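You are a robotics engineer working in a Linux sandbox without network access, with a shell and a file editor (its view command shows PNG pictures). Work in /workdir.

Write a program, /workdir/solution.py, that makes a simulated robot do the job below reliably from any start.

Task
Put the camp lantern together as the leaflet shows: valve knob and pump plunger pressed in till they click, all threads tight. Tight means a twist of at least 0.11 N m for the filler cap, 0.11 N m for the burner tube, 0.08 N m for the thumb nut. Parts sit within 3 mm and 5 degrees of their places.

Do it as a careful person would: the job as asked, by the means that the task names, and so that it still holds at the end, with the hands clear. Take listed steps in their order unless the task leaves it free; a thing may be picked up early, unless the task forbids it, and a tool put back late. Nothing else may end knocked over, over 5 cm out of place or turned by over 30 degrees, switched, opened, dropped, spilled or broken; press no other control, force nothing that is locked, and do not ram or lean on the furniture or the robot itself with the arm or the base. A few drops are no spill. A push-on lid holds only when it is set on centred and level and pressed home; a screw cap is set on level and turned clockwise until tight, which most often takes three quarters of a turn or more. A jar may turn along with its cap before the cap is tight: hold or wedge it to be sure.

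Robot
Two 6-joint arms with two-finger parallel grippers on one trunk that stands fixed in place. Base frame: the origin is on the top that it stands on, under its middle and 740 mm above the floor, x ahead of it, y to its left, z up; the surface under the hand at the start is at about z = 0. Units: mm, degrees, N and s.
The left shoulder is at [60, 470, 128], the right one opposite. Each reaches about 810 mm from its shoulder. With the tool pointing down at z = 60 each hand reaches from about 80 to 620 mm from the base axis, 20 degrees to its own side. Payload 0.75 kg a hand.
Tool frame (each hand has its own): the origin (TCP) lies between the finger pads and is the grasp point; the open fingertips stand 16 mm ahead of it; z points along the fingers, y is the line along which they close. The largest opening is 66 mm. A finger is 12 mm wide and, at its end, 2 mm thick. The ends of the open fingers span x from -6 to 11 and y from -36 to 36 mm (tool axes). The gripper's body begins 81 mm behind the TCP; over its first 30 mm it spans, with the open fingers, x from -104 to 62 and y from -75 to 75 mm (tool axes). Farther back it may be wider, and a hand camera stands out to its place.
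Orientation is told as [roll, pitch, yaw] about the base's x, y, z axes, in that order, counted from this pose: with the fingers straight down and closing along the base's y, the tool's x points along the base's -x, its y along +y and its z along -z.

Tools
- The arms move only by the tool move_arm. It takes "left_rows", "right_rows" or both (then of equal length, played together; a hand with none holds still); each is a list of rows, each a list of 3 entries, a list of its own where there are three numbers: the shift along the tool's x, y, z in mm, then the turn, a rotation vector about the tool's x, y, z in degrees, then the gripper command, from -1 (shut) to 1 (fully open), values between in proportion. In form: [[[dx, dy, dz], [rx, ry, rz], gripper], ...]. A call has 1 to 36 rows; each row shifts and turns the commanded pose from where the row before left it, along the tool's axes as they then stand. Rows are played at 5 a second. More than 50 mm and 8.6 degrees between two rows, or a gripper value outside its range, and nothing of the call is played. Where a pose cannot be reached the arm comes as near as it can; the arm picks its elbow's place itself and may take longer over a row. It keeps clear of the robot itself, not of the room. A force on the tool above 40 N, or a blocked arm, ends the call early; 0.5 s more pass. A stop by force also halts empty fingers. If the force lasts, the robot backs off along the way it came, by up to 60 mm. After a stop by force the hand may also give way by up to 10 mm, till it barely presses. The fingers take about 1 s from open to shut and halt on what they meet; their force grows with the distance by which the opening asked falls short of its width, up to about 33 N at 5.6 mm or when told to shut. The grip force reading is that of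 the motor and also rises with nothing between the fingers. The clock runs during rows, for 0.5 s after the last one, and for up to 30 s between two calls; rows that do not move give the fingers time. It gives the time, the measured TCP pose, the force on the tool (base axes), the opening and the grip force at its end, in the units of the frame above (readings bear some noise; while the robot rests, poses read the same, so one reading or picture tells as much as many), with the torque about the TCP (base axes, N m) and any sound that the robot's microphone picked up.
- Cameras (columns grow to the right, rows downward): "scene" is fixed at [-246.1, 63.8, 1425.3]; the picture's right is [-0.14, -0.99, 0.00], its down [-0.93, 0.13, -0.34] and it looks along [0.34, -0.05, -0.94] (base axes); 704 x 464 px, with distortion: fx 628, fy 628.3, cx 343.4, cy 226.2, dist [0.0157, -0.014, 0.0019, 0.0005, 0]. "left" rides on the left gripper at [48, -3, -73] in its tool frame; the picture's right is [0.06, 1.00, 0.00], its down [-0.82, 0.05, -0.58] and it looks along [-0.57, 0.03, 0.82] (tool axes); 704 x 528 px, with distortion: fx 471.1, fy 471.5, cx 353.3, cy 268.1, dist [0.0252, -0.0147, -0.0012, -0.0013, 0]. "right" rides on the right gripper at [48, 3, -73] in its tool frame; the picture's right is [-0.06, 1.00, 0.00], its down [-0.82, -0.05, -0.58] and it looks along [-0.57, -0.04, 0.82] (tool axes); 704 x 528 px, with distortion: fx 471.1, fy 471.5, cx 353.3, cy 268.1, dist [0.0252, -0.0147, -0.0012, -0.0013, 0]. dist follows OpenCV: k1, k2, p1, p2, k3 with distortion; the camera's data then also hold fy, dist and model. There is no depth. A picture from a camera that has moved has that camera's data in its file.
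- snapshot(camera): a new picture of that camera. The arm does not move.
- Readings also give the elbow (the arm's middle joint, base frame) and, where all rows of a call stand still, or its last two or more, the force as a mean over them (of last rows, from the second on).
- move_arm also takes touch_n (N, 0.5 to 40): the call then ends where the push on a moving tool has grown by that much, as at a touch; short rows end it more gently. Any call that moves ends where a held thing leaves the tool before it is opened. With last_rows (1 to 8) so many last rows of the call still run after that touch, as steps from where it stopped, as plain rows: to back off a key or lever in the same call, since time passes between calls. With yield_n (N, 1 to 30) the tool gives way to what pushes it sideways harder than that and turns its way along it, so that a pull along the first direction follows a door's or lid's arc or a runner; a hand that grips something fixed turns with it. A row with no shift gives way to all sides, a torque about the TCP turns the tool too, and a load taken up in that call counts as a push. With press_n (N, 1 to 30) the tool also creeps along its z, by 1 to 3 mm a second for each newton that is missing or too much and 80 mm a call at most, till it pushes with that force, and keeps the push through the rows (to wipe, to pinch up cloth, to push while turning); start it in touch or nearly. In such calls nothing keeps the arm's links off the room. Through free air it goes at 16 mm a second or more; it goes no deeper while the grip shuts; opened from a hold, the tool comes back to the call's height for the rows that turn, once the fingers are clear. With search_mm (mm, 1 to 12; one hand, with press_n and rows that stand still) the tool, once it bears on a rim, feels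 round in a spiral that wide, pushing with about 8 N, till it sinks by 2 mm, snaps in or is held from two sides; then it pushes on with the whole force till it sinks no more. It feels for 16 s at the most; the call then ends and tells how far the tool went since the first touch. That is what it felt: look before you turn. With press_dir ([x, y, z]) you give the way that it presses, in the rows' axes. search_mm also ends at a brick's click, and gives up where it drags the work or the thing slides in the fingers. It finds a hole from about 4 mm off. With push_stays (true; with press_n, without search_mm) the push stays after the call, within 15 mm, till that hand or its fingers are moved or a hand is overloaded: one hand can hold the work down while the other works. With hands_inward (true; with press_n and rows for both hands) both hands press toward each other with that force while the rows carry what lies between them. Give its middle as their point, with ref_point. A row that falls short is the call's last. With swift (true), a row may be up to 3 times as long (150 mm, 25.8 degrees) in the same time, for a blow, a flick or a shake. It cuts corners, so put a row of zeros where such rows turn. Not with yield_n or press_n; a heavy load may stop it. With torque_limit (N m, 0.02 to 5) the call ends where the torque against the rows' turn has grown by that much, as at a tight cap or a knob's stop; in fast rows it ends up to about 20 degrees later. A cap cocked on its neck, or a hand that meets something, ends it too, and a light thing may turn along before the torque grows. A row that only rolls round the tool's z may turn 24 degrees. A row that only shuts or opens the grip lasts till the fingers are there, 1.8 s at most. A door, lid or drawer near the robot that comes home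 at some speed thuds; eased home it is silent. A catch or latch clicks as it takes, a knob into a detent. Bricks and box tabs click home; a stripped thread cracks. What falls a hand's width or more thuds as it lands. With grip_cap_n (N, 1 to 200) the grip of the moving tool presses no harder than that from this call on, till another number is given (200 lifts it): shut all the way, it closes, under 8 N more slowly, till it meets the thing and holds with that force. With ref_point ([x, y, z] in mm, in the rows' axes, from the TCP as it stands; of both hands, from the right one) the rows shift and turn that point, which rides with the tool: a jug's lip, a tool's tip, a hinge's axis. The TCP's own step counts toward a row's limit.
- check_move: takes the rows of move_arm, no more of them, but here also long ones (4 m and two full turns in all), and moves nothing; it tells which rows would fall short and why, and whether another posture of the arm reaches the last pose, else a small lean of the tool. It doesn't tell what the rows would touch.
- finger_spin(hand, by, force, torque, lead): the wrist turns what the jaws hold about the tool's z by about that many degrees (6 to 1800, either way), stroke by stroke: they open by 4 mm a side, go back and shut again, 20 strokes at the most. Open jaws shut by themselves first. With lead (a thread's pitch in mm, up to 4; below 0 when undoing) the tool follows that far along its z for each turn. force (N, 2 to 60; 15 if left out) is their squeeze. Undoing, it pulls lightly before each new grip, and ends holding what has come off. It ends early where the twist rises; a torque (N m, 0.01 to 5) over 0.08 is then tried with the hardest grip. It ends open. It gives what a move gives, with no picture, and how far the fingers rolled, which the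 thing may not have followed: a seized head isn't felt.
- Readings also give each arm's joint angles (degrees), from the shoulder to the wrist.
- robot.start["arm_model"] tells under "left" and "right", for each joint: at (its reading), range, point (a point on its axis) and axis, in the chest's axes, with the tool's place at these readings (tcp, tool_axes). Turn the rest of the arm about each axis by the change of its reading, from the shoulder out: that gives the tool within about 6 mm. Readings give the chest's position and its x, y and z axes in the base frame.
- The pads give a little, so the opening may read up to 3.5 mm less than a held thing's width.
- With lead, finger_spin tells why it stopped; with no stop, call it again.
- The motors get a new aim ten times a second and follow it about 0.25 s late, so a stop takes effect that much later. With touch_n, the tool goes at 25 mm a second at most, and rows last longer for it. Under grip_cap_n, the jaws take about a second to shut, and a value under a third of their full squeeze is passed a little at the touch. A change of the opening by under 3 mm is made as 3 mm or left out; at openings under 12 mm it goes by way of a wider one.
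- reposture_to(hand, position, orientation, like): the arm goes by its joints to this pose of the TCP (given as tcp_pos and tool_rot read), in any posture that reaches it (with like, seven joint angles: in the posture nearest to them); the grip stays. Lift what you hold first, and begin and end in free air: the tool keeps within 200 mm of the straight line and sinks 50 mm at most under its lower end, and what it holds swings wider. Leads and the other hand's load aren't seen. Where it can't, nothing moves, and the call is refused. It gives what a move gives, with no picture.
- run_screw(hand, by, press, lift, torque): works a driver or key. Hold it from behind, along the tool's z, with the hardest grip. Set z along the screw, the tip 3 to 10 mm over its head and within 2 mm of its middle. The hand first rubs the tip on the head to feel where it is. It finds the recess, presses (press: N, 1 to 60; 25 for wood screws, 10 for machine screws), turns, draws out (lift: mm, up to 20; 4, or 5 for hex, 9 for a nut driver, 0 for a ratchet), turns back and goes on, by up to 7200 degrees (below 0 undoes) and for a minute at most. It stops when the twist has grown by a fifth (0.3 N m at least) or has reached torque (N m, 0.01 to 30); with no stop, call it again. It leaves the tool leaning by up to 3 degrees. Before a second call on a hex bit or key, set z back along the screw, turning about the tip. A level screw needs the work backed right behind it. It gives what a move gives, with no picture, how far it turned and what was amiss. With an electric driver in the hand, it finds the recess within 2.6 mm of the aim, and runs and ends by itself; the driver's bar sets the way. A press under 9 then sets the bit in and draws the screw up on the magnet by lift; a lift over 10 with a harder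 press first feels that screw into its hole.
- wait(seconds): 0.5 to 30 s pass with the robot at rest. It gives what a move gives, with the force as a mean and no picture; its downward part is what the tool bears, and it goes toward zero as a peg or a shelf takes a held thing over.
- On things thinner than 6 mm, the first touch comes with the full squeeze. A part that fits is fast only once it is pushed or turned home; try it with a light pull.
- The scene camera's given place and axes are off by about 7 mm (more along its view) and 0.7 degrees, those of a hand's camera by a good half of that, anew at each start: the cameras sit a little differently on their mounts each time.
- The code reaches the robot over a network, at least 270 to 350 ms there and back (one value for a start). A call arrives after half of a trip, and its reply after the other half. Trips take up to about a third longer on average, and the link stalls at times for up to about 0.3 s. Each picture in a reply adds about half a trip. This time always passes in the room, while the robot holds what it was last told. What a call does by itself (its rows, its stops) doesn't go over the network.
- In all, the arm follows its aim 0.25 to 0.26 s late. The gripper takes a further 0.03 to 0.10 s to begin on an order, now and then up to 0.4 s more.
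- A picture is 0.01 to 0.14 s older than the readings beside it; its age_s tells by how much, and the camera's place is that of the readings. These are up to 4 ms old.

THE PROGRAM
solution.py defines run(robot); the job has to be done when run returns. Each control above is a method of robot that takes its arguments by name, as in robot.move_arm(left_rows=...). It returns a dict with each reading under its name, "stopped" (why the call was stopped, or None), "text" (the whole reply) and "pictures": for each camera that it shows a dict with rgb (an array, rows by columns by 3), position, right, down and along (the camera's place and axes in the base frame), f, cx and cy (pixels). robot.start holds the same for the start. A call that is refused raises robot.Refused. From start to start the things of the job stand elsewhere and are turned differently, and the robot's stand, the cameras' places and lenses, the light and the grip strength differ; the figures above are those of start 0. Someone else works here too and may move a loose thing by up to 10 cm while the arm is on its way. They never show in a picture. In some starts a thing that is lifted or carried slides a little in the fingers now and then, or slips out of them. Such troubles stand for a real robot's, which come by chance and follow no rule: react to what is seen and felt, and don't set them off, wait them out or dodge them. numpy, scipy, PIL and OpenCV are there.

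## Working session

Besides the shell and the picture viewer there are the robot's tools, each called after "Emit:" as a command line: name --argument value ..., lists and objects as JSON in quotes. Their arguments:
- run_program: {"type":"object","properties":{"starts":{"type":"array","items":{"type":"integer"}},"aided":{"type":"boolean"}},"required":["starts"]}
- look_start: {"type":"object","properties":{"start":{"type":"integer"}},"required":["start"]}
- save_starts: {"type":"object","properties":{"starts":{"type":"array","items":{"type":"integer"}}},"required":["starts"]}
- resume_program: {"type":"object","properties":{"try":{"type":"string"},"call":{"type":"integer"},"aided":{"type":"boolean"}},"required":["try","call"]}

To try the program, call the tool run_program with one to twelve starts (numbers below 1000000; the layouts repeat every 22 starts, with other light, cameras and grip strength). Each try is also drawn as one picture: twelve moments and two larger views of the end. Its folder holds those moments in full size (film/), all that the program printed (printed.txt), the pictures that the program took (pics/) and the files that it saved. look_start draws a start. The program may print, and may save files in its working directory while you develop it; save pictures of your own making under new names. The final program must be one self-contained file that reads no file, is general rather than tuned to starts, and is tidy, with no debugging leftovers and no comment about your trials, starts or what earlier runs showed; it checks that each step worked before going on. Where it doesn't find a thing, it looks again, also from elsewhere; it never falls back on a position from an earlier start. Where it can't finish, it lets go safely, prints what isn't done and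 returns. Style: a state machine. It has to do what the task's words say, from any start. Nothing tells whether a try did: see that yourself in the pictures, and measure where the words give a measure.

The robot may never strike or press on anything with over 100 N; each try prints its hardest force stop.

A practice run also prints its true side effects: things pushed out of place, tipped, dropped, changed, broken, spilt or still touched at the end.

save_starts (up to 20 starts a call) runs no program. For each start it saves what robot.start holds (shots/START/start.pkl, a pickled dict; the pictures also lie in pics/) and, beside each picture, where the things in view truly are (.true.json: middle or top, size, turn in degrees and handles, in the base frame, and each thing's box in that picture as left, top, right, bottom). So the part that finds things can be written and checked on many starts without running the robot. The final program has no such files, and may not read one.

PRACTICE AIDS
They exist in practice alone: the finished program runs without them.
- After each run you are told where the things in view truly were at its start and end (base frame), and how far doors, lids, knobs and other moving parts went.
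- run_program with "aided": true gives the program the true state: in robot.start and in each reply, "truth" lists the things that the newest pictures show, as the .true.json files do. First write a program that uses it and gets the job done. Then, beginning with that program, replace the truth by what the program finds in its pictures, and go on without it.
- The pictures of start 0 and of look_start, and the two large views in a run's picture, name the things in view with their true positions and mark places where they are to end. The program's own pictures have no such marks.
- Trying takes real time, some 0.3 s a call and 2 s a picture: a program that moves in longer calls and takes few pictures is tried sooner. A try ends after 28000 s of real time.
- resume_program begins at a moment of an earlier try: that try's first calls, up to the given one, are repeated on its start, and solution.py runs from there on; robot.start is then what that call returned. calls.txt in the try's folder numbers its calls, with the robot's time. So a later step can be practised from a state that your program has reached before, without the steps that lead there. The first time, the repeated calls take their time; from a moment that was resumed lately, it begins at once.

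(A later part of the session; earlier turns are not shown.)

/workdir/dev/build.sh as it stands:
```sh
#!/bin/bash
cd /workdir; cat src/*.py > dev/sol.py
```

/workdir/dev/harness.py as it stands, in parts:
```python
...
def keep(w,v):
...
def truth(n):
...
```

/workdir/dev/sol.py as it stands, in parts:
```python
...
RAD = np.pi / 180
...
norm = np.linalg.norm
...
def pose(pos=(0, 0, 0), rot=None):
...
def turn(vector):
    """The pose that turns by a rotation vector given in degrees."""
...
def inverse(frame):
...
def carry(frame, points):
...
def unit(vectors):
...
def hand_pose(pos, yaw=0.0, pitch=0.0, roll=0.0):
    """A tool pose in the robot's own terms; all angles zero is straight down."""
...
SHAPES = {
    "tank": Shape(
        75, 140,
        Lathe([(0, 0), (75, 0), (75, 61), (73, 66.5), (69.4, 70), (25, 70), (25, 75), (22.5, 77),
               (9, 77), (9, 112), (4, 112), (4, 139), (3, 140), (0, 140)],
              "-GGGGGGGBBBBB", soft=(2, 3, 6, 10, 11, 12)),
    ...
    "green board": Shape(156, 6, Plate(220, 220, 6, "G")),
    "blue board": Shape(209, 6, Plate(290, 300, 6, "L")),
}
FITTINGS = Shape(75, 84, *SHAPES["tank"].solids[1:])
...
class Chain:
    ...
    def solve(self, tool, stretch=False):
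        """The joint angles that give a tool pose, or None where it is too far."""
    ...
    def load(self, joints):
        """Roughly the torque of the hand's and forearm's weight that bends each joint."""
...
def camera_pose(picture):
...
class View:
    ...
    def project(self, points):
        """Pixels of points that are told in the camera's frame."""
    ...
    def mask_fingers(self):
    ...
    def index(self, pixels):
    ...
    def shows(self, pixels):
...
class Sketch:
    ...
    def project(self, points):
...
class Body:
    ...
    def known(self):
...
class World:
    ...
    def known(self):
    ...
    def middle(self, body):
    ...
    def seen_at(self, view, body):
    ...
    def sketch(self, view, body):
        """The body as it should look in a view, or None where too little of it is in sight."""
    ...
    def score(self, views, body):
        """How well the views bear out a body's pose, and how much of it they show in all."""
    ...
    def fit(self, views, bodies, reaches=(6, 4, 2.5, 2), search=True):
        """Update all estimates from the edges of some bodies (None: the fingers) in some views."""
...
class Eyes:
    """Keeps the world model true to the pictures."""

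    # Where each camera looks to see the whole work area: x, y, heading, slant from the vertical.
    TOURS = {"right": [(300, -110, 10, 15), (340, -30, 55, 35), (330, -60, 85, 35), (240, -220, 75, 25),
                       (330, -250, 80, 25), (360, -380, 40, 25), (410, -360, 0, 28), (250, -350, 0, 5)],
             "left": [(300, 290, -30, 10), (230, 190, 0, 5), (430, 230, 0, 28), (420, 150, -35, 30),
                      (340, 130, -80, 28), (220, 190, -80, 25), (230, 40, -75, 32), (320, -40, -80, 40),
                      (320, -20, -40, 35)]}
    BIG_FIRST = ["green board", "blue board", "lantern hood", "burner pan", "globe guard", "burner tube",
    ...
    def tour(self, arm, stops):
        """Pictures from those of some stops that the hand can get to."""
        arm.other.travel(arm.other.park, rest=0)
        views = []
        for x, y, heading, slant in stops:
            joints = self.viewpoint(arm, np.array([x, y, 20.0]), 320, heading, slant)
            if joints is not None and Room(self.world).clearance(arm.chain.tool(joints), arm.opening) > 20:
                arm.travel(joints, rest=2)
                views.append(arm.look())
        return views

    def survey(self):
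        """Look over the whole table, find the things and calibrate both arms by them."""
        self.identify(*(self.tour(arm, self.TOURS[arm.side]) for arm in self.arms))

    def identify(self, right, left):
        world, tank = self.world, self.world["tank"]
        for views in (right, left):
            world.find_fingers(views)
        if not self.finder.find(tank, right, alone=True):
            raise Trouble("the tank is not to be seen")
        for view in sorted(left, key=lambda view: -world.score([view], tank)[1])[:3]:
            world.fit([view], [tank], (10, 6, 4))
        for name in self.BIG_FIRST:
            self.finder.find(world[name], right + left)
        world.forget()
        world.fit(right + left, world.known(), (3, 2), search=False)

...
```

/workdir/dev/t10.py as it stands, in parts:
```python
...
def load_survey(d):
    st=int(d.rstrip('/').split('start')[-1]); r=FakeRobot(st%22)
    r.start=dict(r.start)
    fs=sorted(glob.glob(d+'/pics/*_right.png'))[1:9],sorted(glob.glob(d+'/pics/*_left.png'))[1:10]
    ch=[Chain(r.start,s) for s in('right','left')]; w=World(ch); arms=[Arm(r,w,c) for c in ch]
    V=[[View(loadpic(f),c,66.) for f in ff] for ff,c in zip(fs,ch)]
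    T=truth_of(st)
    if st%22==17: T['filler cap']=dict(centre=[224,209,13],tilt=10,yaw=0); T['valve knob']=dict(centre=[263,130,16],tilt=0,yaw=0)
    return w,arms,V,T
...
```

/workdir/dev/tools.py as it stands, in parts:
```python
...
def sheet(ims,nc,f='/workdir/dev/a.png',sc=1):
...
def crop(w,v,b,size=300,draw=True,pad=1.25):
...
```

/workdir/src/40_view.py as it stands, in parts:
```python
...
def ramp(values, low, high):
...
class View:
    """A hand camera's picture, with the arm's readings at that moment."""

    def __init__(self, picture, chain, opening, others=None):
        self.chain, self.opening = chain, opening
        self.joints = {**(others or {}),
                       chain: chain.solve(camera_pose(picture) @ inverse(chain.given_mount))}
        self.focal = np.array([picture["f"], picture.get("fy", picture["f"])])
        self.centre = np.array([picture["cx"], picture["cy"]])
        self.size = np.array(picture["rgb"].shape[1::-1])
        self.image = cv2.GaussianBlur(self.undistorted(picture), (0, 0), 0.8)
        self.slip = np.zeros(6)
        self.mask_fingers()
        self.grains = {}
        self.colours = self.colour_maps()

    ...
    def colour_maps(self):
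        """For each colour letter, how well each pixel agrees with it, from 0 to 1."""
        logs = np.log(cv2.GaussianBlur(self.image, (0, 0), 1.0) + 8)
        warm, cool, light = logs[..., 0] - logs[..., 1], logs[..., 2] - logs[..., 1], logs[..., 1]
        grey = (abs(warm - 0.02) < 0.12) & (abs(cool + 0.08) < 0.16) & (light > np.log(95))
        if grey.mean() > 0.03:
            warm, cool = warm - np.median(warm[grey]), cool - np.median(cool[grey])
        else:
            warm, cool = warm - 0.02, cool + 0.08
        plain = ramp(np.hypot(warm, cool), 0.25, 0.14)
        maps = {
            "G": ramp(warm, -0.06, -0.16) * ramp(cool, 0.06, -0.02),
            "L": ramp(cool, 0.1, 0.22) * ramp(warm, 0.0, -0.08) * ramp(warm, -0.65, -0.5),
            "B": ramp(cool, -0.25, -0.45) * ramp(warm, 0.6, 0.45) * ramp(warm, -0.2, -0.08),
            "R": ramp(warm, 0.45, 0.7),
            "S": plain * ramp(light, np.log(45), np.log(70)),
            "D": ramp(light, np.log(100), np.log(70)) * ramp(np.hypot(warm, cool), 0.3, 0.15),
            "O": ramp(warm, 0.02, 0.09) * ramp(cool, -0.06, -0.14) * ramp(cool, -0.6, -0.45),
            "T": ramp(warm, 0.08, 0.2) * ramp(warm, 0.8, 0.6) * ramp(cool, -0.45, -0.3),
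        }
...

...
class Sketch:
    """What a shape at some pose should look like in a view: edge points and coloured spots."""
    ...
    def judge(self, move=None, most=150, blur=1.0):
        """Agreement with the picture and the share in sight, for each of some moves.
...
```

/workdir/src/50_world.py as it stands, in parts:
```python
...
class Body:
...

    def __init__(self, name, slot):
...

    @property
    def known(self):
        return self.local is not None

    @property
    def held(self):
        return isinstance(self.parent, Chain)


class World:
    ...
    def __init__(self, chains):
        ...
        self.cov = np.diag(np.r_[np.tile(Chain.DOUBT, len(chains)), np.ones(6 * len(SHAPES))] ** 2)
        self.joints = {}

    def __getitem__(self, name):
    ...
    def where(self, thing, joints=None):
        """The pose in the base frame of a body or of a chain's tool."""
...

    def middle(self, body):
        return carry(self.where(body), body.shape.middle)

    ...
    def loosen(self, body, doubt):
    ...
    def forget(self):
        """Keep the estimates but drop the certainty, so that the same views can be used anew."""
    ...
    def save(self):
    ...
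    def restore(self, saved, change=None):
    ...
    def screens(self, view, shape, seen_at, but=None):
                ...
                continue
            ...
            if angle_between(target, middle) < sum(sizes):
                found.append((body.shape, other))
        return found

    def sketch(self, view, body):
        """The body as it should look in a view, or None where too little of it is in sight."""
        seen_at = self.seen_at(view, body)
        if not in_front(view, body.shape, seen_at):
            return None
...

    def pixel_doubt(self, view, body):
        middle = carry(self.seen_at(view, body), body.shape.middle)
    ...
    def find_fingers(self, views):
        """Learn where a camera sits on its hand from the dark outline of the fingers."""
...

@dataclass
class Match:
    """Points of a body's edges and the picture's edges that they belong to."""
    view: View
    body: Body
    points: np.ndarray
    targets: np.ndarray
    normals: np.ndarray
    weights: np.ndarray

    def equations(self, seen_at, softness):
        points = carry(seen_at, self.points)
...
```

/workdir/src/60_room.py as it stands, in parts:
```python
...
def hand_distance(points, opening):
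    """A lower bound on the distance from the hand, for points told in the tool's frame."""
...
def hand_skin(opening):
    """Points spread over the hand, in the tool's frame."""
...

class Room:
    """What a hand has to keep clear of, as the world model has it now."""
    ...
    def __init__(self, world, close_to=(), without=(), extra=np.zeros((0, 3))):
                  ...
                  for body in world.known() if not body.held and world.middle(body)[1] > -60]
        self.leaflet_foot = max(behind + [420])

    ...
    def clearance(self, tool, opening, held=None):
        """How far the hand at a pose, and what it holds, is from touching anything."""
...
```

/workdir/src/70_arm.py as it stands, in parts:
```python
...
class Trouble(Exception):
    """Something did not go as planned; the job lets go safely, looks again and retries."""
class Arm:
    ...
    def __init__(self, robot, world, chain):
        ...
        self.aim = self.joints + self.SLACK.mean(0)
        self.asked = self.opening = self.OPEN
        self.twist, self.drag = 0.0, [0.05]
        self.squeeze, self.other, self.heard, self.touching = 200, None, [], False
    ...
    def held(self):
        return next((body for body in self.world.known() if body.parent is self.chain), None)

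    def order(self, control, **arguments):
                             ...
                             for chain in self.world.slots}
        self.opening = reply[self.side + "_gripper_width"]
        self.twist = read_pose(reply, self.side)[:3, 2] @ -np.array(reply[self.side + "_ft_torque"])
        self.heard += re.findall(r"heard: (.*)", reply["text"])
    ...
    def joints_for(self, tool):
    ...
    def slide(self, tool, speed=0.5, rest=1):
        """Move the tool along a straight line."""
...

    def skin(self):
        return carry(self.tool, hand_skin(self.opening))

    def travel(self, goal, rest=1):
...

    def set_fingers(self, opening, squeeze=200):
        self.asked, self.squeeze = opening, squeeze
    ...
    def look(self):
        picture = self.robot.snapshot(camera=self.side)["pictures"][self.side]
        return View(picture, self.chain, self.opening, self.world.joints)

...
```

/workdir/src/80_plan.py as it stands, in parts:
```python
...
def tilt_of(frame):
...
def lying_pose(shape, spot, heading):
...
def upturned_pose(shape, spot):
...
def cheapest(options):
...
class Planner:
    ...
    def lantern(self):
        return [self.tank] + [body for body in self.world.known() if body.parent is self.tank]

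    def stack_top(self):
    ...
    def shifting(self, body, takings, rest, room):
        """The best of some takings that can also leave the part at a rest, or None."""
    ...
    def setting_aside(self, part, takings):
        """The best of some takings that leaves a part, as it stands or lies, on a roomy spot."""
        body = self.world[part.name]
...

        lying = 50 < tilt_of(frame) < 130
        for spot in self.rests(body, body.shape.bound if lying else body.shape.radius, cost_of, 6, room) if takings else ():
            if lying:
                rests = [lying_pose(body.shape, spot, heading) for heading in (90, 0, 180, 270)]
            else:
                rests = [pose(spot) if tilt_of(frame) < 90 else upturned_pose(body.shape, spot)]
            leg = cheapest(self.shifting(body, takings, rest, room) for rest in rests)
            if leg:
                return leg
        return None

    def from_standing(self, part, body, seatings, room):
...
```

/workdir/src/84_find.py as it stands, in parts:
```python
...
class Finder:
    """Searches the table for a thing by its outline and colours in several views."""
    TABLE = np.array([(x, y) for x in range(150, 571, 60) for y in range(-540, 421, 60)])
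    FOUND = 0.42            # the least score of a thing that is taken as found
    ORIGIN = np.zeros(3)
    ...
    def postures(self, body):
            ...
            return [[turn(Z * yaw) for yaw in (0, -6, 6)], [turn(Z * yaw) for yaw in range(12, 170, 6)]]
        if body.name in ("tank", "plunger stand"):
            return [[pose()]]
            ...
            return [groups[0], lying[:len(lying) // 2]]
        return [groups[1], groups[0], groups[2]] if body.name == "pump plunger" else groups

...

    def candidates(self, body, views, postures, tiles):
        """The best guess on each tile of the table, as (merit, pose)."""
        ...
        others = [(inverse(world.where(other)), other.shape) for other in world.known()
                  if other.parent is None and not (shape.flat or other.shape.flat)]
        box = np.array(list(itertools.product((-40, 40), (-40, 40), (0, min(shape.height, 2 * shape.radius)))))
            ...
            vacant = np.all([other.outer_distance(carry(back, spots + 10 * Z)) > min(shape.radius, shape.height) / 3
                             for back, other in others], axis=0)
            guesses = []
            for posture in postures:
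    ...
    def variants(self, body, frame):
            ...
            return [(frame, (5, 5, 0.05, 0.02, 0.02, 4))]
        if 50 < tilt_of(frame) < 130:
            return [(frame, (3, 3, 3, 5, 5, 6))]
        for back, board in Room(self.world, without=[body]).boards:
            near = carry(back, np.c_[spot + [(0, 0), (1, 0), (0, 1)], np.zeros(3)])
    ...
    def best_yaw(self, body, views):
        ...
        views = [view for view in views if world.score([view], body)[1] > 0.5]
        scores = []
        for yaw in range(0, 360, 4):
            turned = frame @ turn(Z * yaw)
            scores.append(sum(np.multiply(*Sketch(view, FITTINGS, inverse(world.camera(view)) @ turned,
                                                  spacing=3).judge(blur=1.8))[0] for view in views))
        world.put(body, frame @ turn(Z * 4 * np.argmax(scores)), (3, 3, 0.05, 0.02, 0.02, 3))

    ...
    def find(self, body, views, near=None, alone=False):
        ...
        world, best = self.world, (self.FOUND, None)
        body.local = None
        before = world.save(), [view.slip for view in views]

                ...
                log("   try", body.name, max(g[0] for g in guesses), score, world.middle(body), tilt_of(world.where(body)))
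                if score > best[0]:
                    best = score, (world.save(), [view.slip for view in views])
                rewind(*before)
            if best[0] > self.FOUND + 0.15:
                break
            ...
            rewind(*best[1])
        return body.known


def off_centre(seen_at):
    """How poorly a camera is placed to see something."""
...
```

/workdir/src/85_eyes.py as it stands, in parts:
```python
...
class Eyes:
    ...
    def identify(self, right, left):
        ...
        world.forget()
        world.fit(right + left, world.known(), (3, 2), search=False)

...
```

View /workdir/dev/a.jpg

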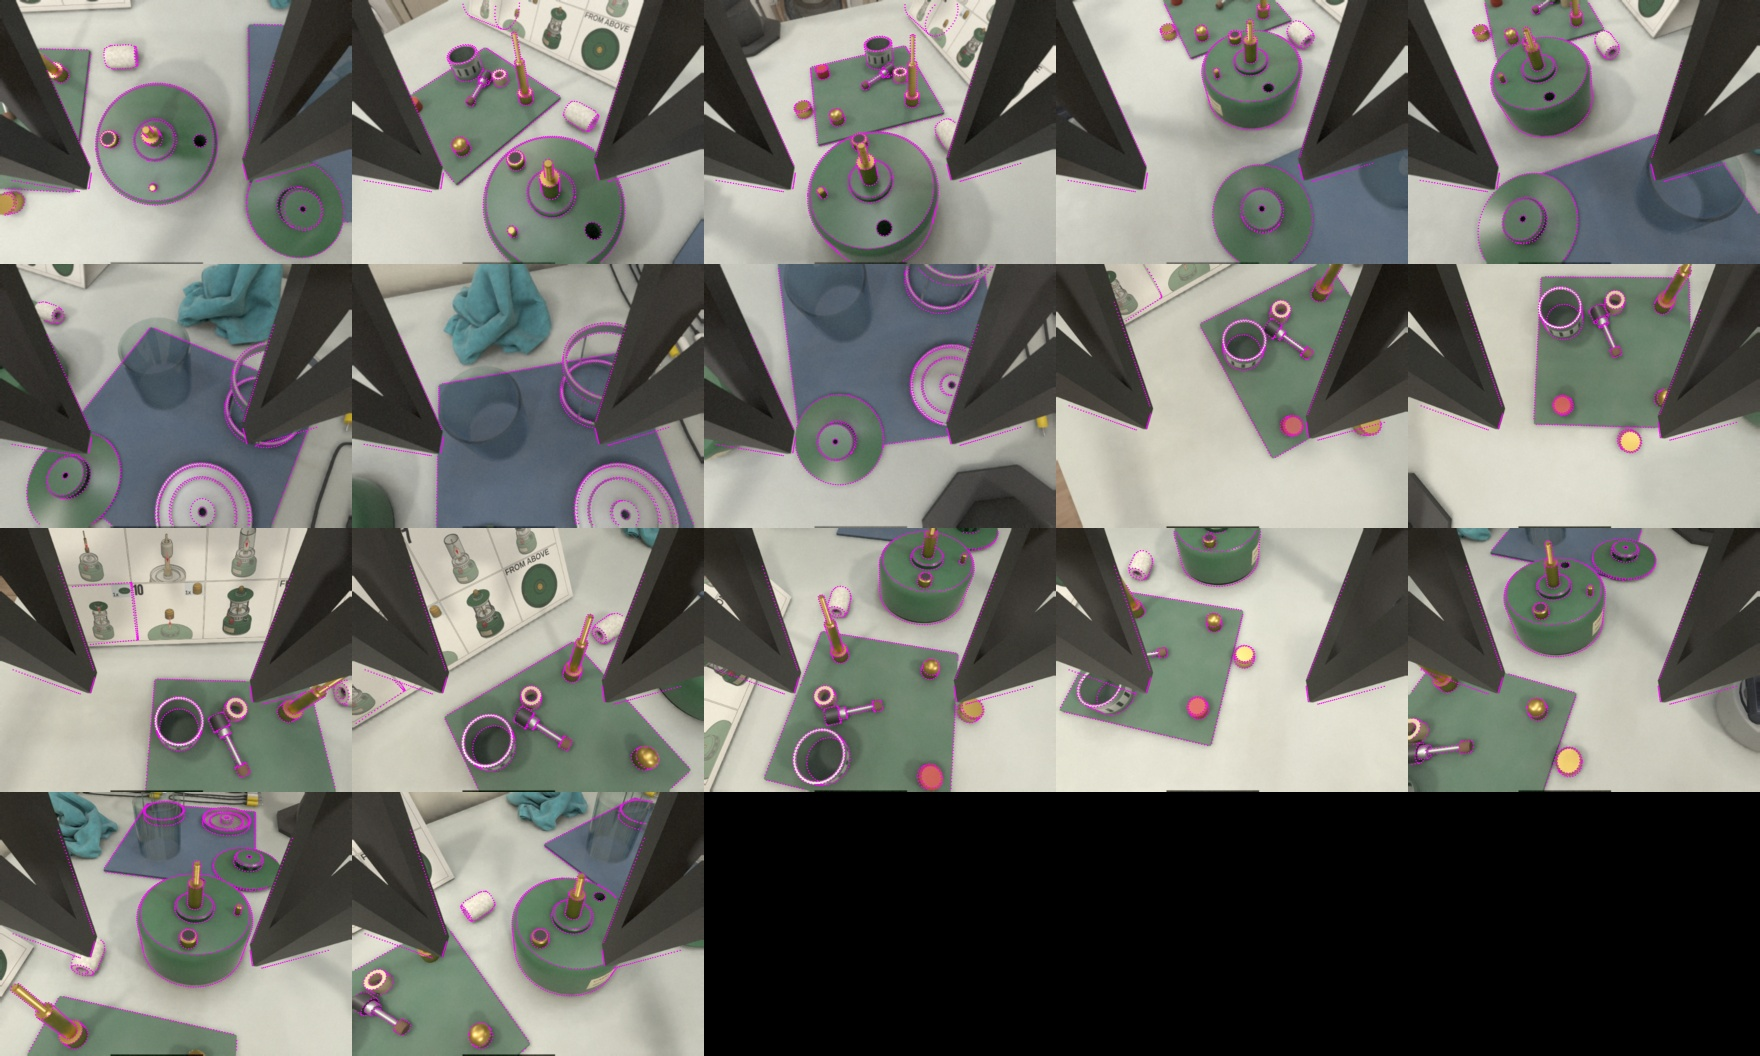

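```bash
cd /workdir; python - <<'E'
p='src/85_eyes.py'; s=open(p).read()
s=s.replace("world.fit(right + left, world.known(), (3, 2), search=False)","world.fit(right + left, [None] + world.known(), (3, 2), search=False)")
open(p,'w').write(s)
p='src/84_find.py'; s=open(p).read()
s=s.replace('''                             for back, other in others], axis=0)
''','''                             for back, other in others], axis=0) & self.before_leaflet(spots)
''')
s=s.replace('''    def candidates(self''','''    def before_leaflet(self, spots):
        """The leaflet stands behind the green board, and its drawings are not to be taken for parts."""
        board = self.world["green board"]
        return (spots[:, 1] < -130) | (spots[:, 0] < (self.world.middle(board)[0] + 183 if board.known else 530))

    def candidates(self''')
open(p,'w').write(s)
E
dev/build.sh; cd dev; cat > t12.py <<'E'
from t10 import *
def load_id(d):
    d=glob.glob('/workdir/runs/'+d)[0]; w,arms,V,T=load_survey(d)
    _,er,loc,sl=pickle.load(open(d+'/id.pkl','rb'))
    for c,e in zip(w.slots,er): c.errors=e
    for n,l in loc.items(): w[n].local=l
    for v,s in zip(V[0]+V[1],sl): v.slip=s; v.mask_fingers()
    return w,arms,V[0]+V[1],T
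if __name__=='__main__':
    ims=[]
    for d in sys.argv[2:]:
        w,arms,VV,T=load_id(d); b=w[[n for n in SHAPES if sys.argv[1] in n][0]]
        vs=sorted([v for v in VV if w.score([v],b)[1]>.5],key=lambda v:off_centre(w.seen_at(v,b)))[:3]
        print(d,[round(float(w.score([v],b)[0]),2) for v in vs])
        for v in vs: ims+=[crop(w,v,b,260,False,1.1),crop(w,v,b,260,True,1.1)]
        while len(ims)%6: ims.append(ims[0]*0)
    sheet(ims,6)
E
python t12.py plunger 021_start21 021_start20 021_start8
```

```text
021_start21 [0.56, 0.51, 0.5]
021_start20 [0.49, 0.54, 0.47]
021_start8 [0.63, 0.61, 0.64]
```

View /workdir/dev/a.png

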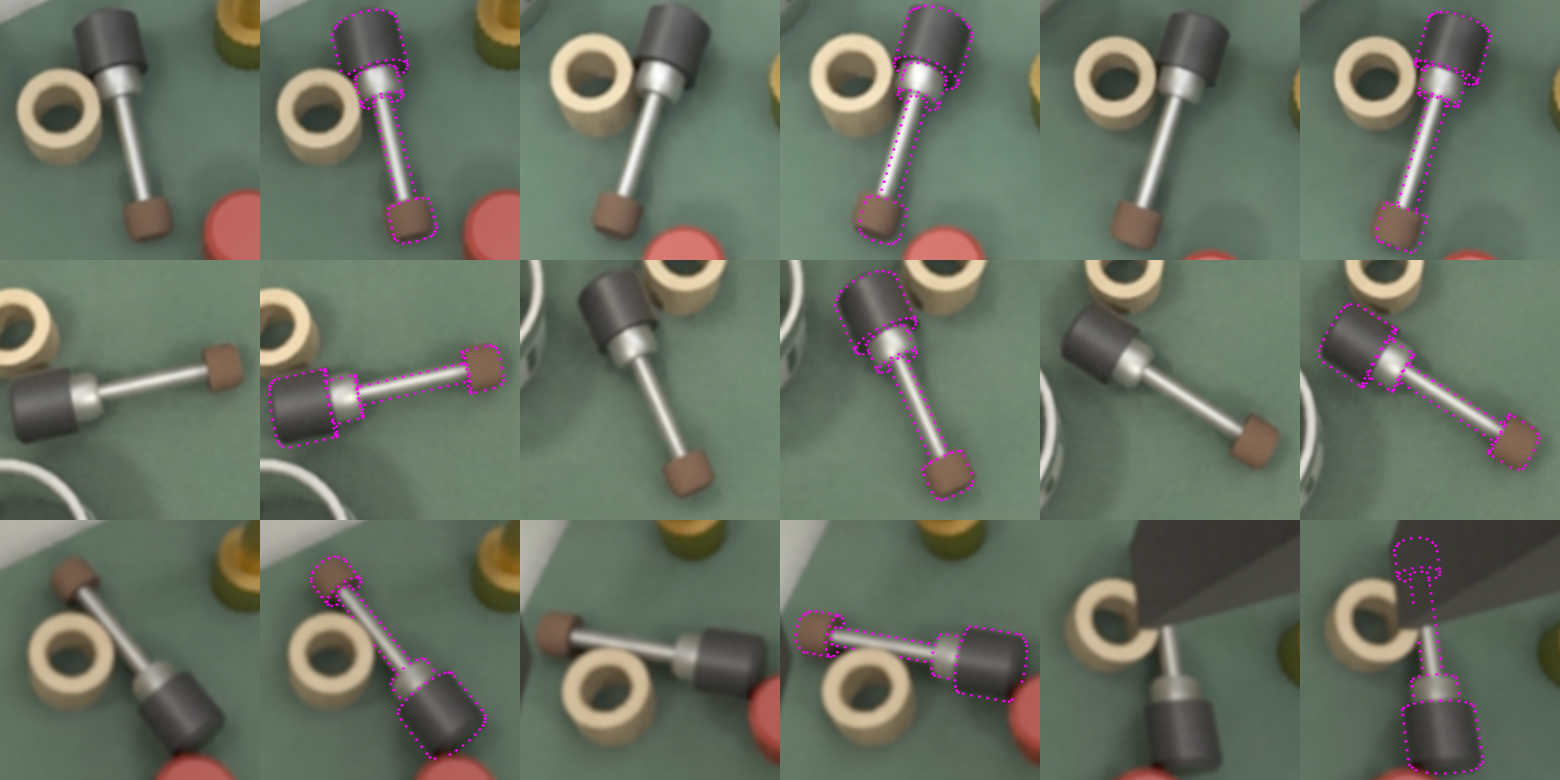

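```bash
cd /workdir/dev; cat > t13.py <<'E'
from t12 import *
import collections
for d in sys.argv[1:]:
    w,arms,VV,T=load_id(d); out=[]
    for b in w.known():
        acc=collections.defaultdict(list); raw=collections.defaultdict(list)
        for v in VV:
            s=w.sketch(v,b)
            if not s or s.share<.6: continue
            for L in set(s.letters):
                p=s.project(s.spots[s.letters==L]); p=p[v.shows(p)]
                if len(p)>2:
                    acc[L].append(v.colours[L][v.index(p)].mean()/255)
                    g=np.log(v.image.reshape(-1,3)[v.index(p)]+8); raw[L].append(np.c_[g[:,0]-g[:,1],g[:,2]-g[:,1],np.exp(g[:,1])])
        for L,a in acc.items():
            r=np.vstack(raw[L])
            out.append('%s.%s %.2f'%(b.name.split()[-1][:4],L,np.mean(a))+('' if np.mean(a)>.6 else '<%s..%s>'%tuple(','.join('%.2f'%x for x in np.percentile(r,q,axis=0)) for q in(15,85))))
    print(d[4:],' '.join(out))
E
python t13.py 021_start21 021_start20 021_start8 021_start4 021_start3 021_start17
```

```text
start21 tank.B 0.81 tank.D 0.00<-0.64,-0.45,22.00..-0.53,-0.41,37.68> tank.G 0.92 plun.T 0.82 plun.D 0.72 plun.S 0.91 knob.R 0.97 cap.B 0.80 coll.S 0.79 pan.S 0.98 tube.B 0.92 mant.S 1.00 guar.S 0.78 hood.G 0.99 nut.B 0.98 stan.O 0.91 boar.G 0.98 boar.L 0.78
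start20 tank.B 0.83 tank.D 0.05<-0.60,-0.49,14.31..-0.36,-0.30,30.89> tank.G 0.92 plun.T 0.79 plun.D 0.86 plun.S 0.94 knob.R 0.95 cap.B 0.90 coll.S 0.93 pan.S 0.97 tube.B 0.92 mant.S 1.00 hood.G 0.94 nut.B 0.96 stan.O 0.91 boar.G 0.98 boar.L 0.75
start8 tank.B 0.81 tank.D 0.04<-0.60,-0.51,12.94..-0.26,-0.28,27.52> tank.G 0.93 plun.T 0.69 plun.D 0.89 plun.S 0.89 knob.R 0.95 cap.B 0.98 coll.S 0.94 pan.S 0.98 tube.B 0.88 mant.S 0.96 hood.G 0.96 nut.B 0.96 stan.O 0.95 boar.G 0.94
start4 tank.B 0.90 tank.D 0.00<-0.61,-0.51,15.77..-0.43,-0.39,32.51> tank.G 0.93 plun.D 0.96 plun.S 0.99 plun.T 0.85 knob.R 0.95 cap.B 0.99 coll.S 0.88 pan.S 0.98 tube.B 0.91 mant.S 1.00 guar.S 0.77 hood.G 0.97 nut.B 0.93 stan.O 0.93 boar.G 0.97 boar.L 0.82
start3 tank.B 0.85 tank.D 0.00<-0.63,-0.51,17.90..-0.46,-0.41,31.48> tank.G 0.91 plun.T 0.75 plun.D 0.94 plun.S 0.93 knob.R 0.86 cap.B 0.98 coll.S 0.92 pan.S 0.89 tube.B 0.92 mant.S 0.99 guar.S 0.75 hood.G 0.94 nut.B 0.98 stan.O 0.95 boar.G 0.98 boar.L 0.91
start17 tank.B 0.83 tank.D 0.02<-0.58,-0.52,16.95..-0.43,-0.37,28.55> tank.G 0.94 plun.T 0.79 plun.D 0.92 plun.S 0.98 knob.R 0.95 cap.B 0.89 coll.S 0.83 pan.S 0.97 tube.B 0.90 mant.S 1.00 guar.S 0.83 hood.G 0.97 nut.B 0.96 stan.O 0.93 boar.G 0.99 boar.L 0.78
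```

```bash
cd /workdir; grep -hE "refit|held|gripped|== plan" runs/016_start5/log.txt | sed -E 's/^ *[0-9]+ +[0-9]+s //; s/held \[[^]]*\]/h/; s/gripped ([0-9.-]+).*/G\1/; s/refit [a-z]+ ?[a-z]* /r/; s/== plan/\n/' | tr '\n' ' ' | sed 's/  / \n/g' | cut -c1-420; grep -hE "checked" runs/016_start5/log.txt runs/020_start5/log.txt | cut -c1-120
```

```text
r(0.86 1.00) r(0.01 1.00) 
 filler cap 41s r(0.80 1.00) G28.80 h ((0.73 0.66)) h ((0.77 0.67)) 
 filler cap 85s r(0.90 1.00) G28.20 h ((0.83 0.67)) h ((0.77 0.67) (0.63 0.46)) h ((0.78 0.67) (0.62 0.46)) 60.0, -180.0] | the right tool went since the first touch: [1.2, 1.7, -3.7] | chest position: [-0.1, -0.3, 128.1] | chest axes: [[1.0, 0.0, 0.0], [0.0, 1.0, 0.0], [0.0, 0.0, 1.0]] | stopped in row 10 (right hand): it sank and bears again, or is held from two sides; the commanded pose is now the measured one r(0
 steel collar 220s r(0.73 0.93) G55.20 h ((0.75 0.74)) h ((0.68 0.73) (0.00 0)) h ((0.64 0.69) (0.63 0.21)) h ((0.66 0.69) (0.56 0.20)) 210.0, -140.0] | the left tool went since the first touch: [2.5, -2.0, -8.3] | chest position: [-0.1, -0.3, 128.1] | chest axes: [[1.0, 0.0, 0.0], [0.0, 1.0, 0.0], [0.0, 0.0, 1.0]] | stopped in row 10 (left hand): it sank and bears again, or is held from two sides; the commanded pose
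 burner pan 311s r(0.65 0.74) G27.20 h ((0.62 0.52)) h ((0.59 0.52) (0.00 0)) h ((0.59 0.52) (0.00 0)) 0, -180.0] | the right tool went since the first touch: [-1.2, -4.4, -27.5] | chest position: [-0.1, -0.3, 128.1] | chest axes: [[1.0, 0.0, 0.0], [0.0, 1.0, 0.0], [0.0, 0.0, 1.0]] | stopped in row 10 (right hand): it sank and bears again, or is held from two sides; the commanded pose is now the measured one r(0.67 0
 burner tube 376s r(0.77 1.00) G12.80 h ((0.70 0.73)) h ((0.71 0.73)) 
 burner tube 417s r(0.83 1.00) G12.60 h ((0.72 0.69)) h ((0.71 0.69) (0.00 0)) h ((0.70 0.69) (0.00 0)) r(0.76 0.98) 
 mesh mantle 622s r(0.93 1.00) G33.40 h ((0.74 0.81)) h ((0.63 0.81) (0.00 0)) h ((0.63 0.81) (0.00 0)) r(0.68 0.87) 
 lantern globe 712s r(0.62 0.63) G2.80 h ((0.46 0.23)) h ((0.58 0.24) (0.00 0)) h ((0.51 0.24) (0.00 0)) r(0.59 0.48) 
 globe guard 807s r(0.73 0.55) G2.00 h ((0.47 0.28)) h ((0.69 0.28) (0.00 0)) h ((0.54 0.23) (0.00 0)) h ((0.65 0.23) (0.00 0)) r(0.68 0.41) 
 lantern hood 876s r(0.73 0.81) G50.00 h ((0.77 0.65)) h ((0.78 0.65) (0.00 0)) h ((0.77 0.65) (0.00 0)) r(0.73 0.79) 
 thumb nut 942s r(0.57 1.00) G22.80 h ((0.71 0.52)) h ((0.66 0.52)) 
 thumb nut 990s r(0.77 1.00) G22.20 h ((0.71 0.51)) h ((0.70 0.51) (0.00 0)) h ((0.72 0.51) (0.00 0)) r(0.39 0.72) 
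 
1348s 
 144   284s checked [-2.5 4.2 4.7 0.8] [338.0, -120.0] z[70.0, 90.0] y69.0 t180 [305.0, -94.0] z[0.0, 140.0] y18.0 t0
 214   435s checked [-0.3 1.8 -0.0 0.1] [255.0, -109.0] z[70.0, 89.0] y36.0 t0 [307.0, -96.0] z[0.0, 140.0] y14.0 t0
 251   507s checked [0.0 0.6 -0.4 0.9] [307.0, -97.0] z[70.0, 112.0] y91.0 t0 [307.0, -96.0] z[0.0, 140.0] y14.0 t0
 275   558s checked [-0.3 -0.6 0.7 0.3] [306.0, -97.0] z[112.0, 126.0] y-46.0 t0 [307.0, -96.0] z[0.0, 140.0] y14.0 t0
 361   738s checked [1.4 -3.5 -2.1 0.2] [308.0, -102.0] z[126.0, 256.0] y-145.0 t0 [308.0, -102.0] z[0.0, 140.0] y12.0 t
 394   806s checked [0.7 -1.7 0.2 0.1] [308.0, -102.0] z[146.0, 191.0] y-85.0 t0 [308.0, -102.0] z[0.0, 140.0] y12.0 t0
 420   868s checked [2.1 2.3 1.1 0.6] [311.0, -102.0] z[116.0, 218.0] y-116.0 t1 [309.0, -101.0] z[0.0, 143.0] y12.0 t1
 456   927s checked [-1.5 -1.2 2.4 0.5] [306.0, -103.0] z[116.0, 210.0] y-21.0 t0 [309.0, -102.0] z[0.0, 140.0] y12.0 t0
 485   978s checked [0.7 0.4 4.0 0.1] [309.0, -101.0] z[216.0, 241.0] y-114.0 t0 [308.0, -102.0] z[0.0, 140.0] y12.0 t0
 585  1187s checked [-3.0 -0.5 -0.4 4.9] [303.0, -102.0] z[246.0, 271.0] y-144.0 t0 [303.0, -102.0] z[0.0, 140.0] y17.0 
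 145   287s checked [0.7 -0.5 0.9 0.3] [324.0, -142.0] z[70.0, 90.0] y-101.0 t0 [306.0, -91.0] z[0.0, 140.0] y20.0 t0
 226   436s checked [0.1 -0.6 0.3 0.5] [261.0, -106.0] z[70.0, 89.0] y41.0 t0 [310.0, -85.0] z[0.0, 140.0] y23.0 t0
 266   509s checked [-0.7 0.1 0.6 0.3] [309.0, -85.0] z[70.0, 112.0] y43.0 t0 [310.0, -85.0] z[0.0, 140.0] y23.0 t0
 291   555s checked [-0.4 -0.5 0.8 0.2] [309.0, -85.0] z[112.0, 126.0] y-42.0 t0 [310.0, -85.0] z[0.0, 140.0] y23.0 t0
```

```bash
cd /workdir
python - <<'E'
def sub(p,*pairs):
    s=open(p).read()
    for a,b in pairs:
        assert s.count(a)==1,(p,a,s.count(a))
        s=s.replace(a,b)
    open(p,'w').write(s)
sub('src/40_view.py',
('''            "D": ramp(light, np.log(100), np.log(70)) * ramp(np.hypot(warm, cool), 0.3, 0.15),
''','''            "D": np.maximum(ramp(light, np.log(110), np.log(80)) * ramp(np.hypot(warm, cool), 0.3, 0.15),
                            ramp(light, np.log(50), np.log(35))),
'''),
('''    def __init__(self, picture, chain, opening, others=None):
        self.chain, self.opening = chain, opening
        self.joints = {**(others or {}),
                       chain: chain.solve(camera_pose(picture) @ inverse(chain.given_mount))}
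''','''    def __init__(self, picture, chain, joints, openings):
        self.chain, self.opening, self.openings = chain, openings[chain], dict(openings)
        self.joints = {**joints, chain: chain.solve(camera_pose(picture) @ inverse(chain.given_mount))}
'''))
sub('src/50_world.py',
('''        self.joints = {}
''','''        self.joints, self.openings = {}, {}
'''),
('''                found.append((body.shape, other))
        return found
''','''                found.append((body.shape, other))
        for chain, opening in view.openings.items():
            other = inverse(self.camera(view)) @ self.where(chain, view.joints)
            if chain is not view.chain and norm(other[:3, 3] - target) < 200 + shape.bound:
                found.append((Hand(opening), other))
        return found
'''),
('''    def middle(self, body):''','''    def riding_on(self, base):
        return [body for body in self.known() if body.parent is base]

    def middle(self, body):'''),
('''    def pixel_doubt(self''','''    def joint_score(self, views, bodies):
        scores, seen = np.transpose([self.score(views, body) for body in bodies])
        return scores @ seen / (seen.sum() + 1e-6), seen.sum()

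    def pixel_doubt(self'''))
sub('src/60_room.py',
('''class Room:''','''@dataclass
class Hand:
    """A hand as something that blocks the other hand's view."""
    opening: float

    def hides(self, eye, points):
        rays = points[:, None] + unit(eye - points)[:, None] * np.geomspace(1, 200, 28)[:, None]
        return (hand_distance(rays.reshape(-1, 3), self.opening).reshape(len(points), 28) < 0.5).any(1)


class Room:'''),
("self.leaflet_foot = max(behind + [420])","self.leaflet_foot = max(behind + [450])"))
sub('src/70_arm.py',
('''        self.asked = self.opening = self.OPEN
''','''        self.asked = self.world.openings[chain] = self.OPEN
'''),
('''    @property
    def lead(self):''','''    @property
    def opening(self):
        return self.world.openings[self.chain]

    @property
    def lead(self):'''),
('''        self.opening = reply[self.side + "_gripper_width"]
''','''        self.world.openings = {chain: reply[chain.side + "_gripper_width"] for chain in self.world.slots}
'''),
('''next((body for body in self.world.known() if body.parent is self.chain), None)''','''next(iter(self.world.riding_on(self.chain)), None)'''),
('''View(picture, self.chain, self.opening, self.world.joints)''','''View(picture, self.chain, self.world.joints, self.world.openings)'''),
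('''    def set_fingers(self''','''    def withdraw(self, shift):
        """Move straight by a shift, or by as much of it as is in reach."""
        goals = (pose(shift * share) @ self.tool for share in (1, 0.75, 0.5, 0.25))
        goal = next((goal for goal in goals if self.chain.joints_for(goal, margin=2) is not None), None)
        if goal is not None:
            self.slide(goal)

    def set_fingers(self'''))
sub('src/80_plan.py',
('''        return [self.tank] + [body for body in self.world.known() if body.parent is self.tank]
''','''        return [self.tank] + self.world.riding_on(self.tank)
'''),
('''        lying = 50 < tilt_of(frame) < 130
        for spot in self.rests(body, body.shape.bound if lying else body.shape.radius, cost_of, 6, room) if takings else ():
            if lying:
                rests = [lying_pose(body.shape, spot, heading) for heading in (90, 0, 180, 270)]
            else:
                rests = [pose(spot) if tilt_of(frame) < 90 else upturned_pose(body.shape, spot)]
            leg = cheapest(self.shifting(body, takings, rest, room) for rest in rests)
            if leg:
                return leg
        return None
''','''        for tilt in sorted((0, 90, 180), key=lambda tilt: abs(tilt - tilt_of(frame))) if takings else ():
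            for spot in self.rests(body, body.shape.bound if tilt == 90 else body.shape.radius, cost_of, 6, room):
                rests = ([lying_pose(body.shape, spot, heading) for heading in (90, 0, 180, 270)] if tilt == 90 else
                         [upturned_pose(body.shape, spot) if tilt else pose(spot)])
                leg = cheapest(self.shifting(body, takings, rest, room) for rest in rests)
                if leg:
                    return leg
        return None
'''),
('''leaves a part, as it stands or lies, on a roomy spot."""''','''leaves a part on a roomy spot, the same way up if it can."""'''))
sub('src/84_find.py',
("FOUND = 0.42            # the least score of a thing that is taken as found","FOUND, PLAIN = 0.36, 0.52       # the least score of a thing taken as found, and one that ends the search"),
("if other.parent is None and not (shape.flat or other.shape.flat)]","if other is not body and other.parent is None and not (shape.flat or other.shape.flat)]"),
('''        if 50 < tilt_of(frame) < 130:
            return [(frame, (3, 3, 3, 5, 5, 6))]
''','''        if 50 < tilt_of(frame) < 130:
            return [(frame, (3, 3, 0.5, 1, 1, 6)), (frame, (3, 3, 3, 5, 5, 6))]
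'''),
('''        scores = []
        for yaw in range(0, 360, 4):
            turned = frame @ turn(Z * yaw)
            scores.append(sum(np.multiply(*Sketch(view, FITTINGS, inverse(world.camera(view)) @ turned,
                                                  spacing=3).judge(blur=1.8))[0] for view in views))
''','''        marks = [(FITTINGS, pose())] + [(other.shape, other.local) for other in world.riding_on(body)
                                        if norm(other.local[:2, 3]) > 20]
        scores = [sum(np.multiply(*Sketch(view, shape, inverse(world.camera(view)) @ frame @ turn(Z * yaw) @ local,
                                          spacing=3).judge(blur=1.8))[0] for view in views for shape, local in marks)
                  for yaw in range(0, 360, 4)]
'''),
('''        body.local = None
        before''','''        before'''),
('''                if score > best[0]:
''','''                if score > best[0] + (0.025 if best[1] else 0):
'''),
("if best[0] > self.FOUND + 0.15:","if best[0] > self.PLAIN:"),
("        return body.known\n","        return best[1] is not None\n"))
E
cat > src/85_eyes.py <<'E'
# ----------------------------------------------------------------------- looking

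class Eyes:
    """Keeps the world model true to the pictures."""

    # Where each camera looks to see the whole work area: x, y, heading, slant from the vertical.
    TOURS = {"right": [(300, -110, 10, 15), (340, -30, 55, 35), (330, -60, 85, 35), (240, -220, 75, 25),
                       (330, -250, 80, 25), (360, -380, 40, 25), (410, -360, 0, 28), (250, -350, 0, 5)],
             "left": [(300, 290, -30, 10), (230, 190, 0, 5), (430, 230, 0, 28), (420, 150, -35, 30),
                      (340, 130, -80, 28), (220, 190, -80, 25), (230, 40, -75, 32), (320, -40, -80, 40),
                      (320, -20, -40, 35)]}
    PLAINEST_FIRST = ["green board", "blue board", "lantern hood", "burner pan", "globe guard", "burner tube",
                      "plunger stand", "valve knob", "filler cap", "steel collar", "thumb nut", "mesh mantle",
                      "pump plunger", "lantern globe"]
    SEEN, CLEARLY = 0.3, 0.55       # scores of a thing that is where it is thought to be

    def __init__(self, world, arms):
        self.world, self.arms, self.finder = world, arms, Finder(world)
        self.tank = world["tank"]
        self.lost, self.missed = set(), set()

    # Getting pictures.

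    def viewpoint(self, arm, room, target, heading, slant, distances=(320, 390)):
        """Joint angles at which the camera looks at a target, slanting toward a heading, or None."""
        camera = arm.chain.given_mount
        tool = hand_pose((0, 0, 0), heading, 35 - slant)
        sight = tool[:3, :3] @ camera[:3, :3] @ unit(np.array([0, -0.15, 1]))
        for distance in distances:
            goal = pose(target - distance * sight - carry(tool, camera[:3, 3])) @ tool
            joints = arm.chain.joints_for(goal)
            if joints is not None and norm(goal[:3, 3]) > 225 and room.clearance(goal, arm.OPEN, arm.held) > 22:
                return joints
        return None

    def tour(self, arm, stops):
        """Pictures from those of some stops that the hand can get to."""
        arm.other.travel(arm.other.park, rest=0)
        room, views = Room(self.world), []
        for x, y, heading, slant in stops:
            joints = self.viewpoint(arm, room, np.array([x, y, 20.0]), heading, slant)
            if joints is not None:
                arm.travel(joints, rest=2)
                views.append(arm.look())
        return views

    def post(self, arm, target, keep_from):
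        """Bring a hand to where it sees a spot from the side, clear of some points; says if it could."""
        room = Room(self.world, extra=keep_from)
        for slant, swerve in itertools.product((58, 48, 68, 38), (-10, 10, -25, 25)):
            heading = arm.heading_to(target) + swerve * np.sign(arm.chain.shoulder[1])
            joints = self.viewpoint(arm, room, target, heading, slant, (310, 350, 400))
            if joints is not None:
                arm.travel(joints, rest=2)
                return True
        return False

    # Finding things.

    def survey(self):
        """Look over the whole table, find the things and calibrate both arms by them."""
        self.identify(*(self.tour(arm, self.TOURS[arm.side]) for arm in self.arms))

    def identify(self, right, left):
        world = self.world
        for views in (right, left):
            world.find_fingers(views)
        if not self.finder.find(self.tank, right, alone=True):
            raise Trouble("the tank is not to be seen")
        for view in sorted(left, key=lambda view: -world.score([view], self.tank)[1])[:3]:
            world.fit([view], [self.tank], (10, 6, 4))
        for name in self.PLAINEST_FIRST:
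            self.finder.find(world[name], right + left)
        world.forget()
        world.fit(right + left, [None] + world.known(), (3, 2), search=False)
        log({body.name[-6:]: "%.2f" % world.score(right + left, body)[0] for body in world.known()})

    def find(self, body, everywhere=True):
        """Look for a thing round where it last was, then all over the table; says if it was found."""
        self.lost.discard(body)
        if body.known:
            spot = self.world.middle(body)
            for arm in sorted(self.arms, key=lambda arm: norm((spot - arm.chain.shoulder)[:2]) + 150 * bool(arm.held)):
                stops = [(*spot[:2], arm.heading_to(spot) + swerve, slant)
                         for swerve, slant in ((-45, 32), (0, 25), (45, 32))]
                if self.search(body, self.tour(arm, stops), spot):
                    return True
        if everywhere:
            views = [view for arm in self.arms for view in self.tour(arm, self.TOURS[arm.side])]
            if self.search(body, views):
                return True
        self.missed.add(body)
        return False

    def search(self, body, views, near=None):
        for view in views:
            self.world.fit([view], self.landmarks([view], [body]), (4, 2.5, 2))
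        found = bool(views) and self.finder.find(body, views, near)
        log("search", body.name, len(views), found, truth(body.name))
        for view in views[:3]:
            keep(self.world, view)
        return found

    # Following things.

    def landmarks(self, views, but):
        return [body for body in self.world.known() if body not in but and not body.held
                and self.world.score(views, body)[0] > self.SEEN]

    def track(self, views, doubts, *groups):
        """Fit groups of things to views after loosening some by their doubts, more so if need be.

        Gives each group's score, 1 where it is out of sight. A fit that the views do not
        bear out is taken back.
        """
        world, bodies = self.world, [body for group in groups for body in group]
        bodies += self.landmarks(views, bodies)
        before, tries = world.save(), []
        for scale in (1, 4):
            for body, doubt in doubts.items():
                world.loosen(body, scale * np.array(doubt))
            world.fit(views, bodies)
            scores = [score if seen > 0.15 else 1 for score, seen in (world.joint_score(views, group) for group in groups)]
            log("track", groups[0][0].name, scale, scores, [world.joint_score(views, group)[1] for group in groups])
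            tries.append((sum(scores) - 0.01 * scale, scores, world.save()))
            if scale == 1:
                for view in views:
                    keep(world, view)
            world.restore(before)
            for view in views:
                view.slip = np.zeros(6)
            if min(scores) > self.CLEARLY:
                break
        _, scores, state = max(tries, key=lambda each: each[0])
        if min(scores) > self.SEEN:
            world.restore(state)
        return scores

    def confirm(self, arm, body):
        """Whether a thing is about where it should be; takes note of others that are gone."""
        view = arm.look()
        group = [body] + self.world.riding_on(body)
        if self.track([view], {body: (1.5, 1.5, 0.3, 1, 1, 1)}, group)[0] < self.SEEN:
            self.lost.add(body)
            return False
        for other in self.world.riding_on(None):
            score, seen = self.world.joint_score([view], [other] + self.world.riding_on(other))
            if seen > 0.6 and score < 0.15 and other not in self.missed and not other.shape.flat:
                self.lost.add(other)
        return True

    def in_hand(self, arm):
        """Learn how a thing sits in the fingers; says whether it is there."""
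        return self.track([arm.look()], {arm.held: (1.5, 1.5, 1.5, 3, 3, 3)}, [arm.held])[0] > self.SEEN

    def at_lantern(self, arms, body, doubt, slid):
        """Follow a part and the lantern, which may have slid; says whether the part is there."""
        lantern = [each for each in [self.tank] + self.world.riding_on(self.tank) if each is not body]
        part_score, lantern_score = self.track([arm.look() for arm in arms],
                                               {body: doubt, self.tank: (slid, slid, 0, 0, 0, slid)}, [body], lantern)
        if lantern_score < self.SEEN:
            self.lost.add(self.tank)
            raise Trouble("the lantern is not where it was")
        return part_score > self.SEEN


E
python - <<'E'
p='/workdir/src/70_arm.py'; s=open(p).read()
s=s.replace('''    def skin(self):
        return carry(self.tool, hand_skin(self.opening))
''','''    def skin(self, rolls=(0,)):
        return np.vstack([carry(self.tool @ turn(Z * roll), hand_skin(self.opening)) for roll in rolls])

    def heading_to(self, spot):
        x, y, _ = spot - self.chain.shoulder
        return np.arctan2(y, x) / RAD
''')
open(p,'w').write(s)
E
sed -n 1,200p runs/020_start5/calls.log | grep -m3 -o "stopped[^|]*" ; grep -h -o "stopped[^|]*" runs/01*/calls.log runs/02*/calls.log | sed 's/[0-9.]\+/N/g' | sort | uniq -c
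```

```text
stopped in row 21 (right hand): the torque grew by the amount asked; the commanded pose is now the measured one
      1 stopped in row N (left hand): it sank and bears again, or is held from two sides; the commanded pose is now the measured one
      2 stopped in row N (right hand): it sank and bears again, or is held from two sides; the commanded pose is now the measured one
      1 stopped in row N (right hand): the held thing left the tool; the commanded pose is now the measured one
      3 stopped in row N (right hand): the torque grew by the amount asked; the commanded pose is now the measured one
```

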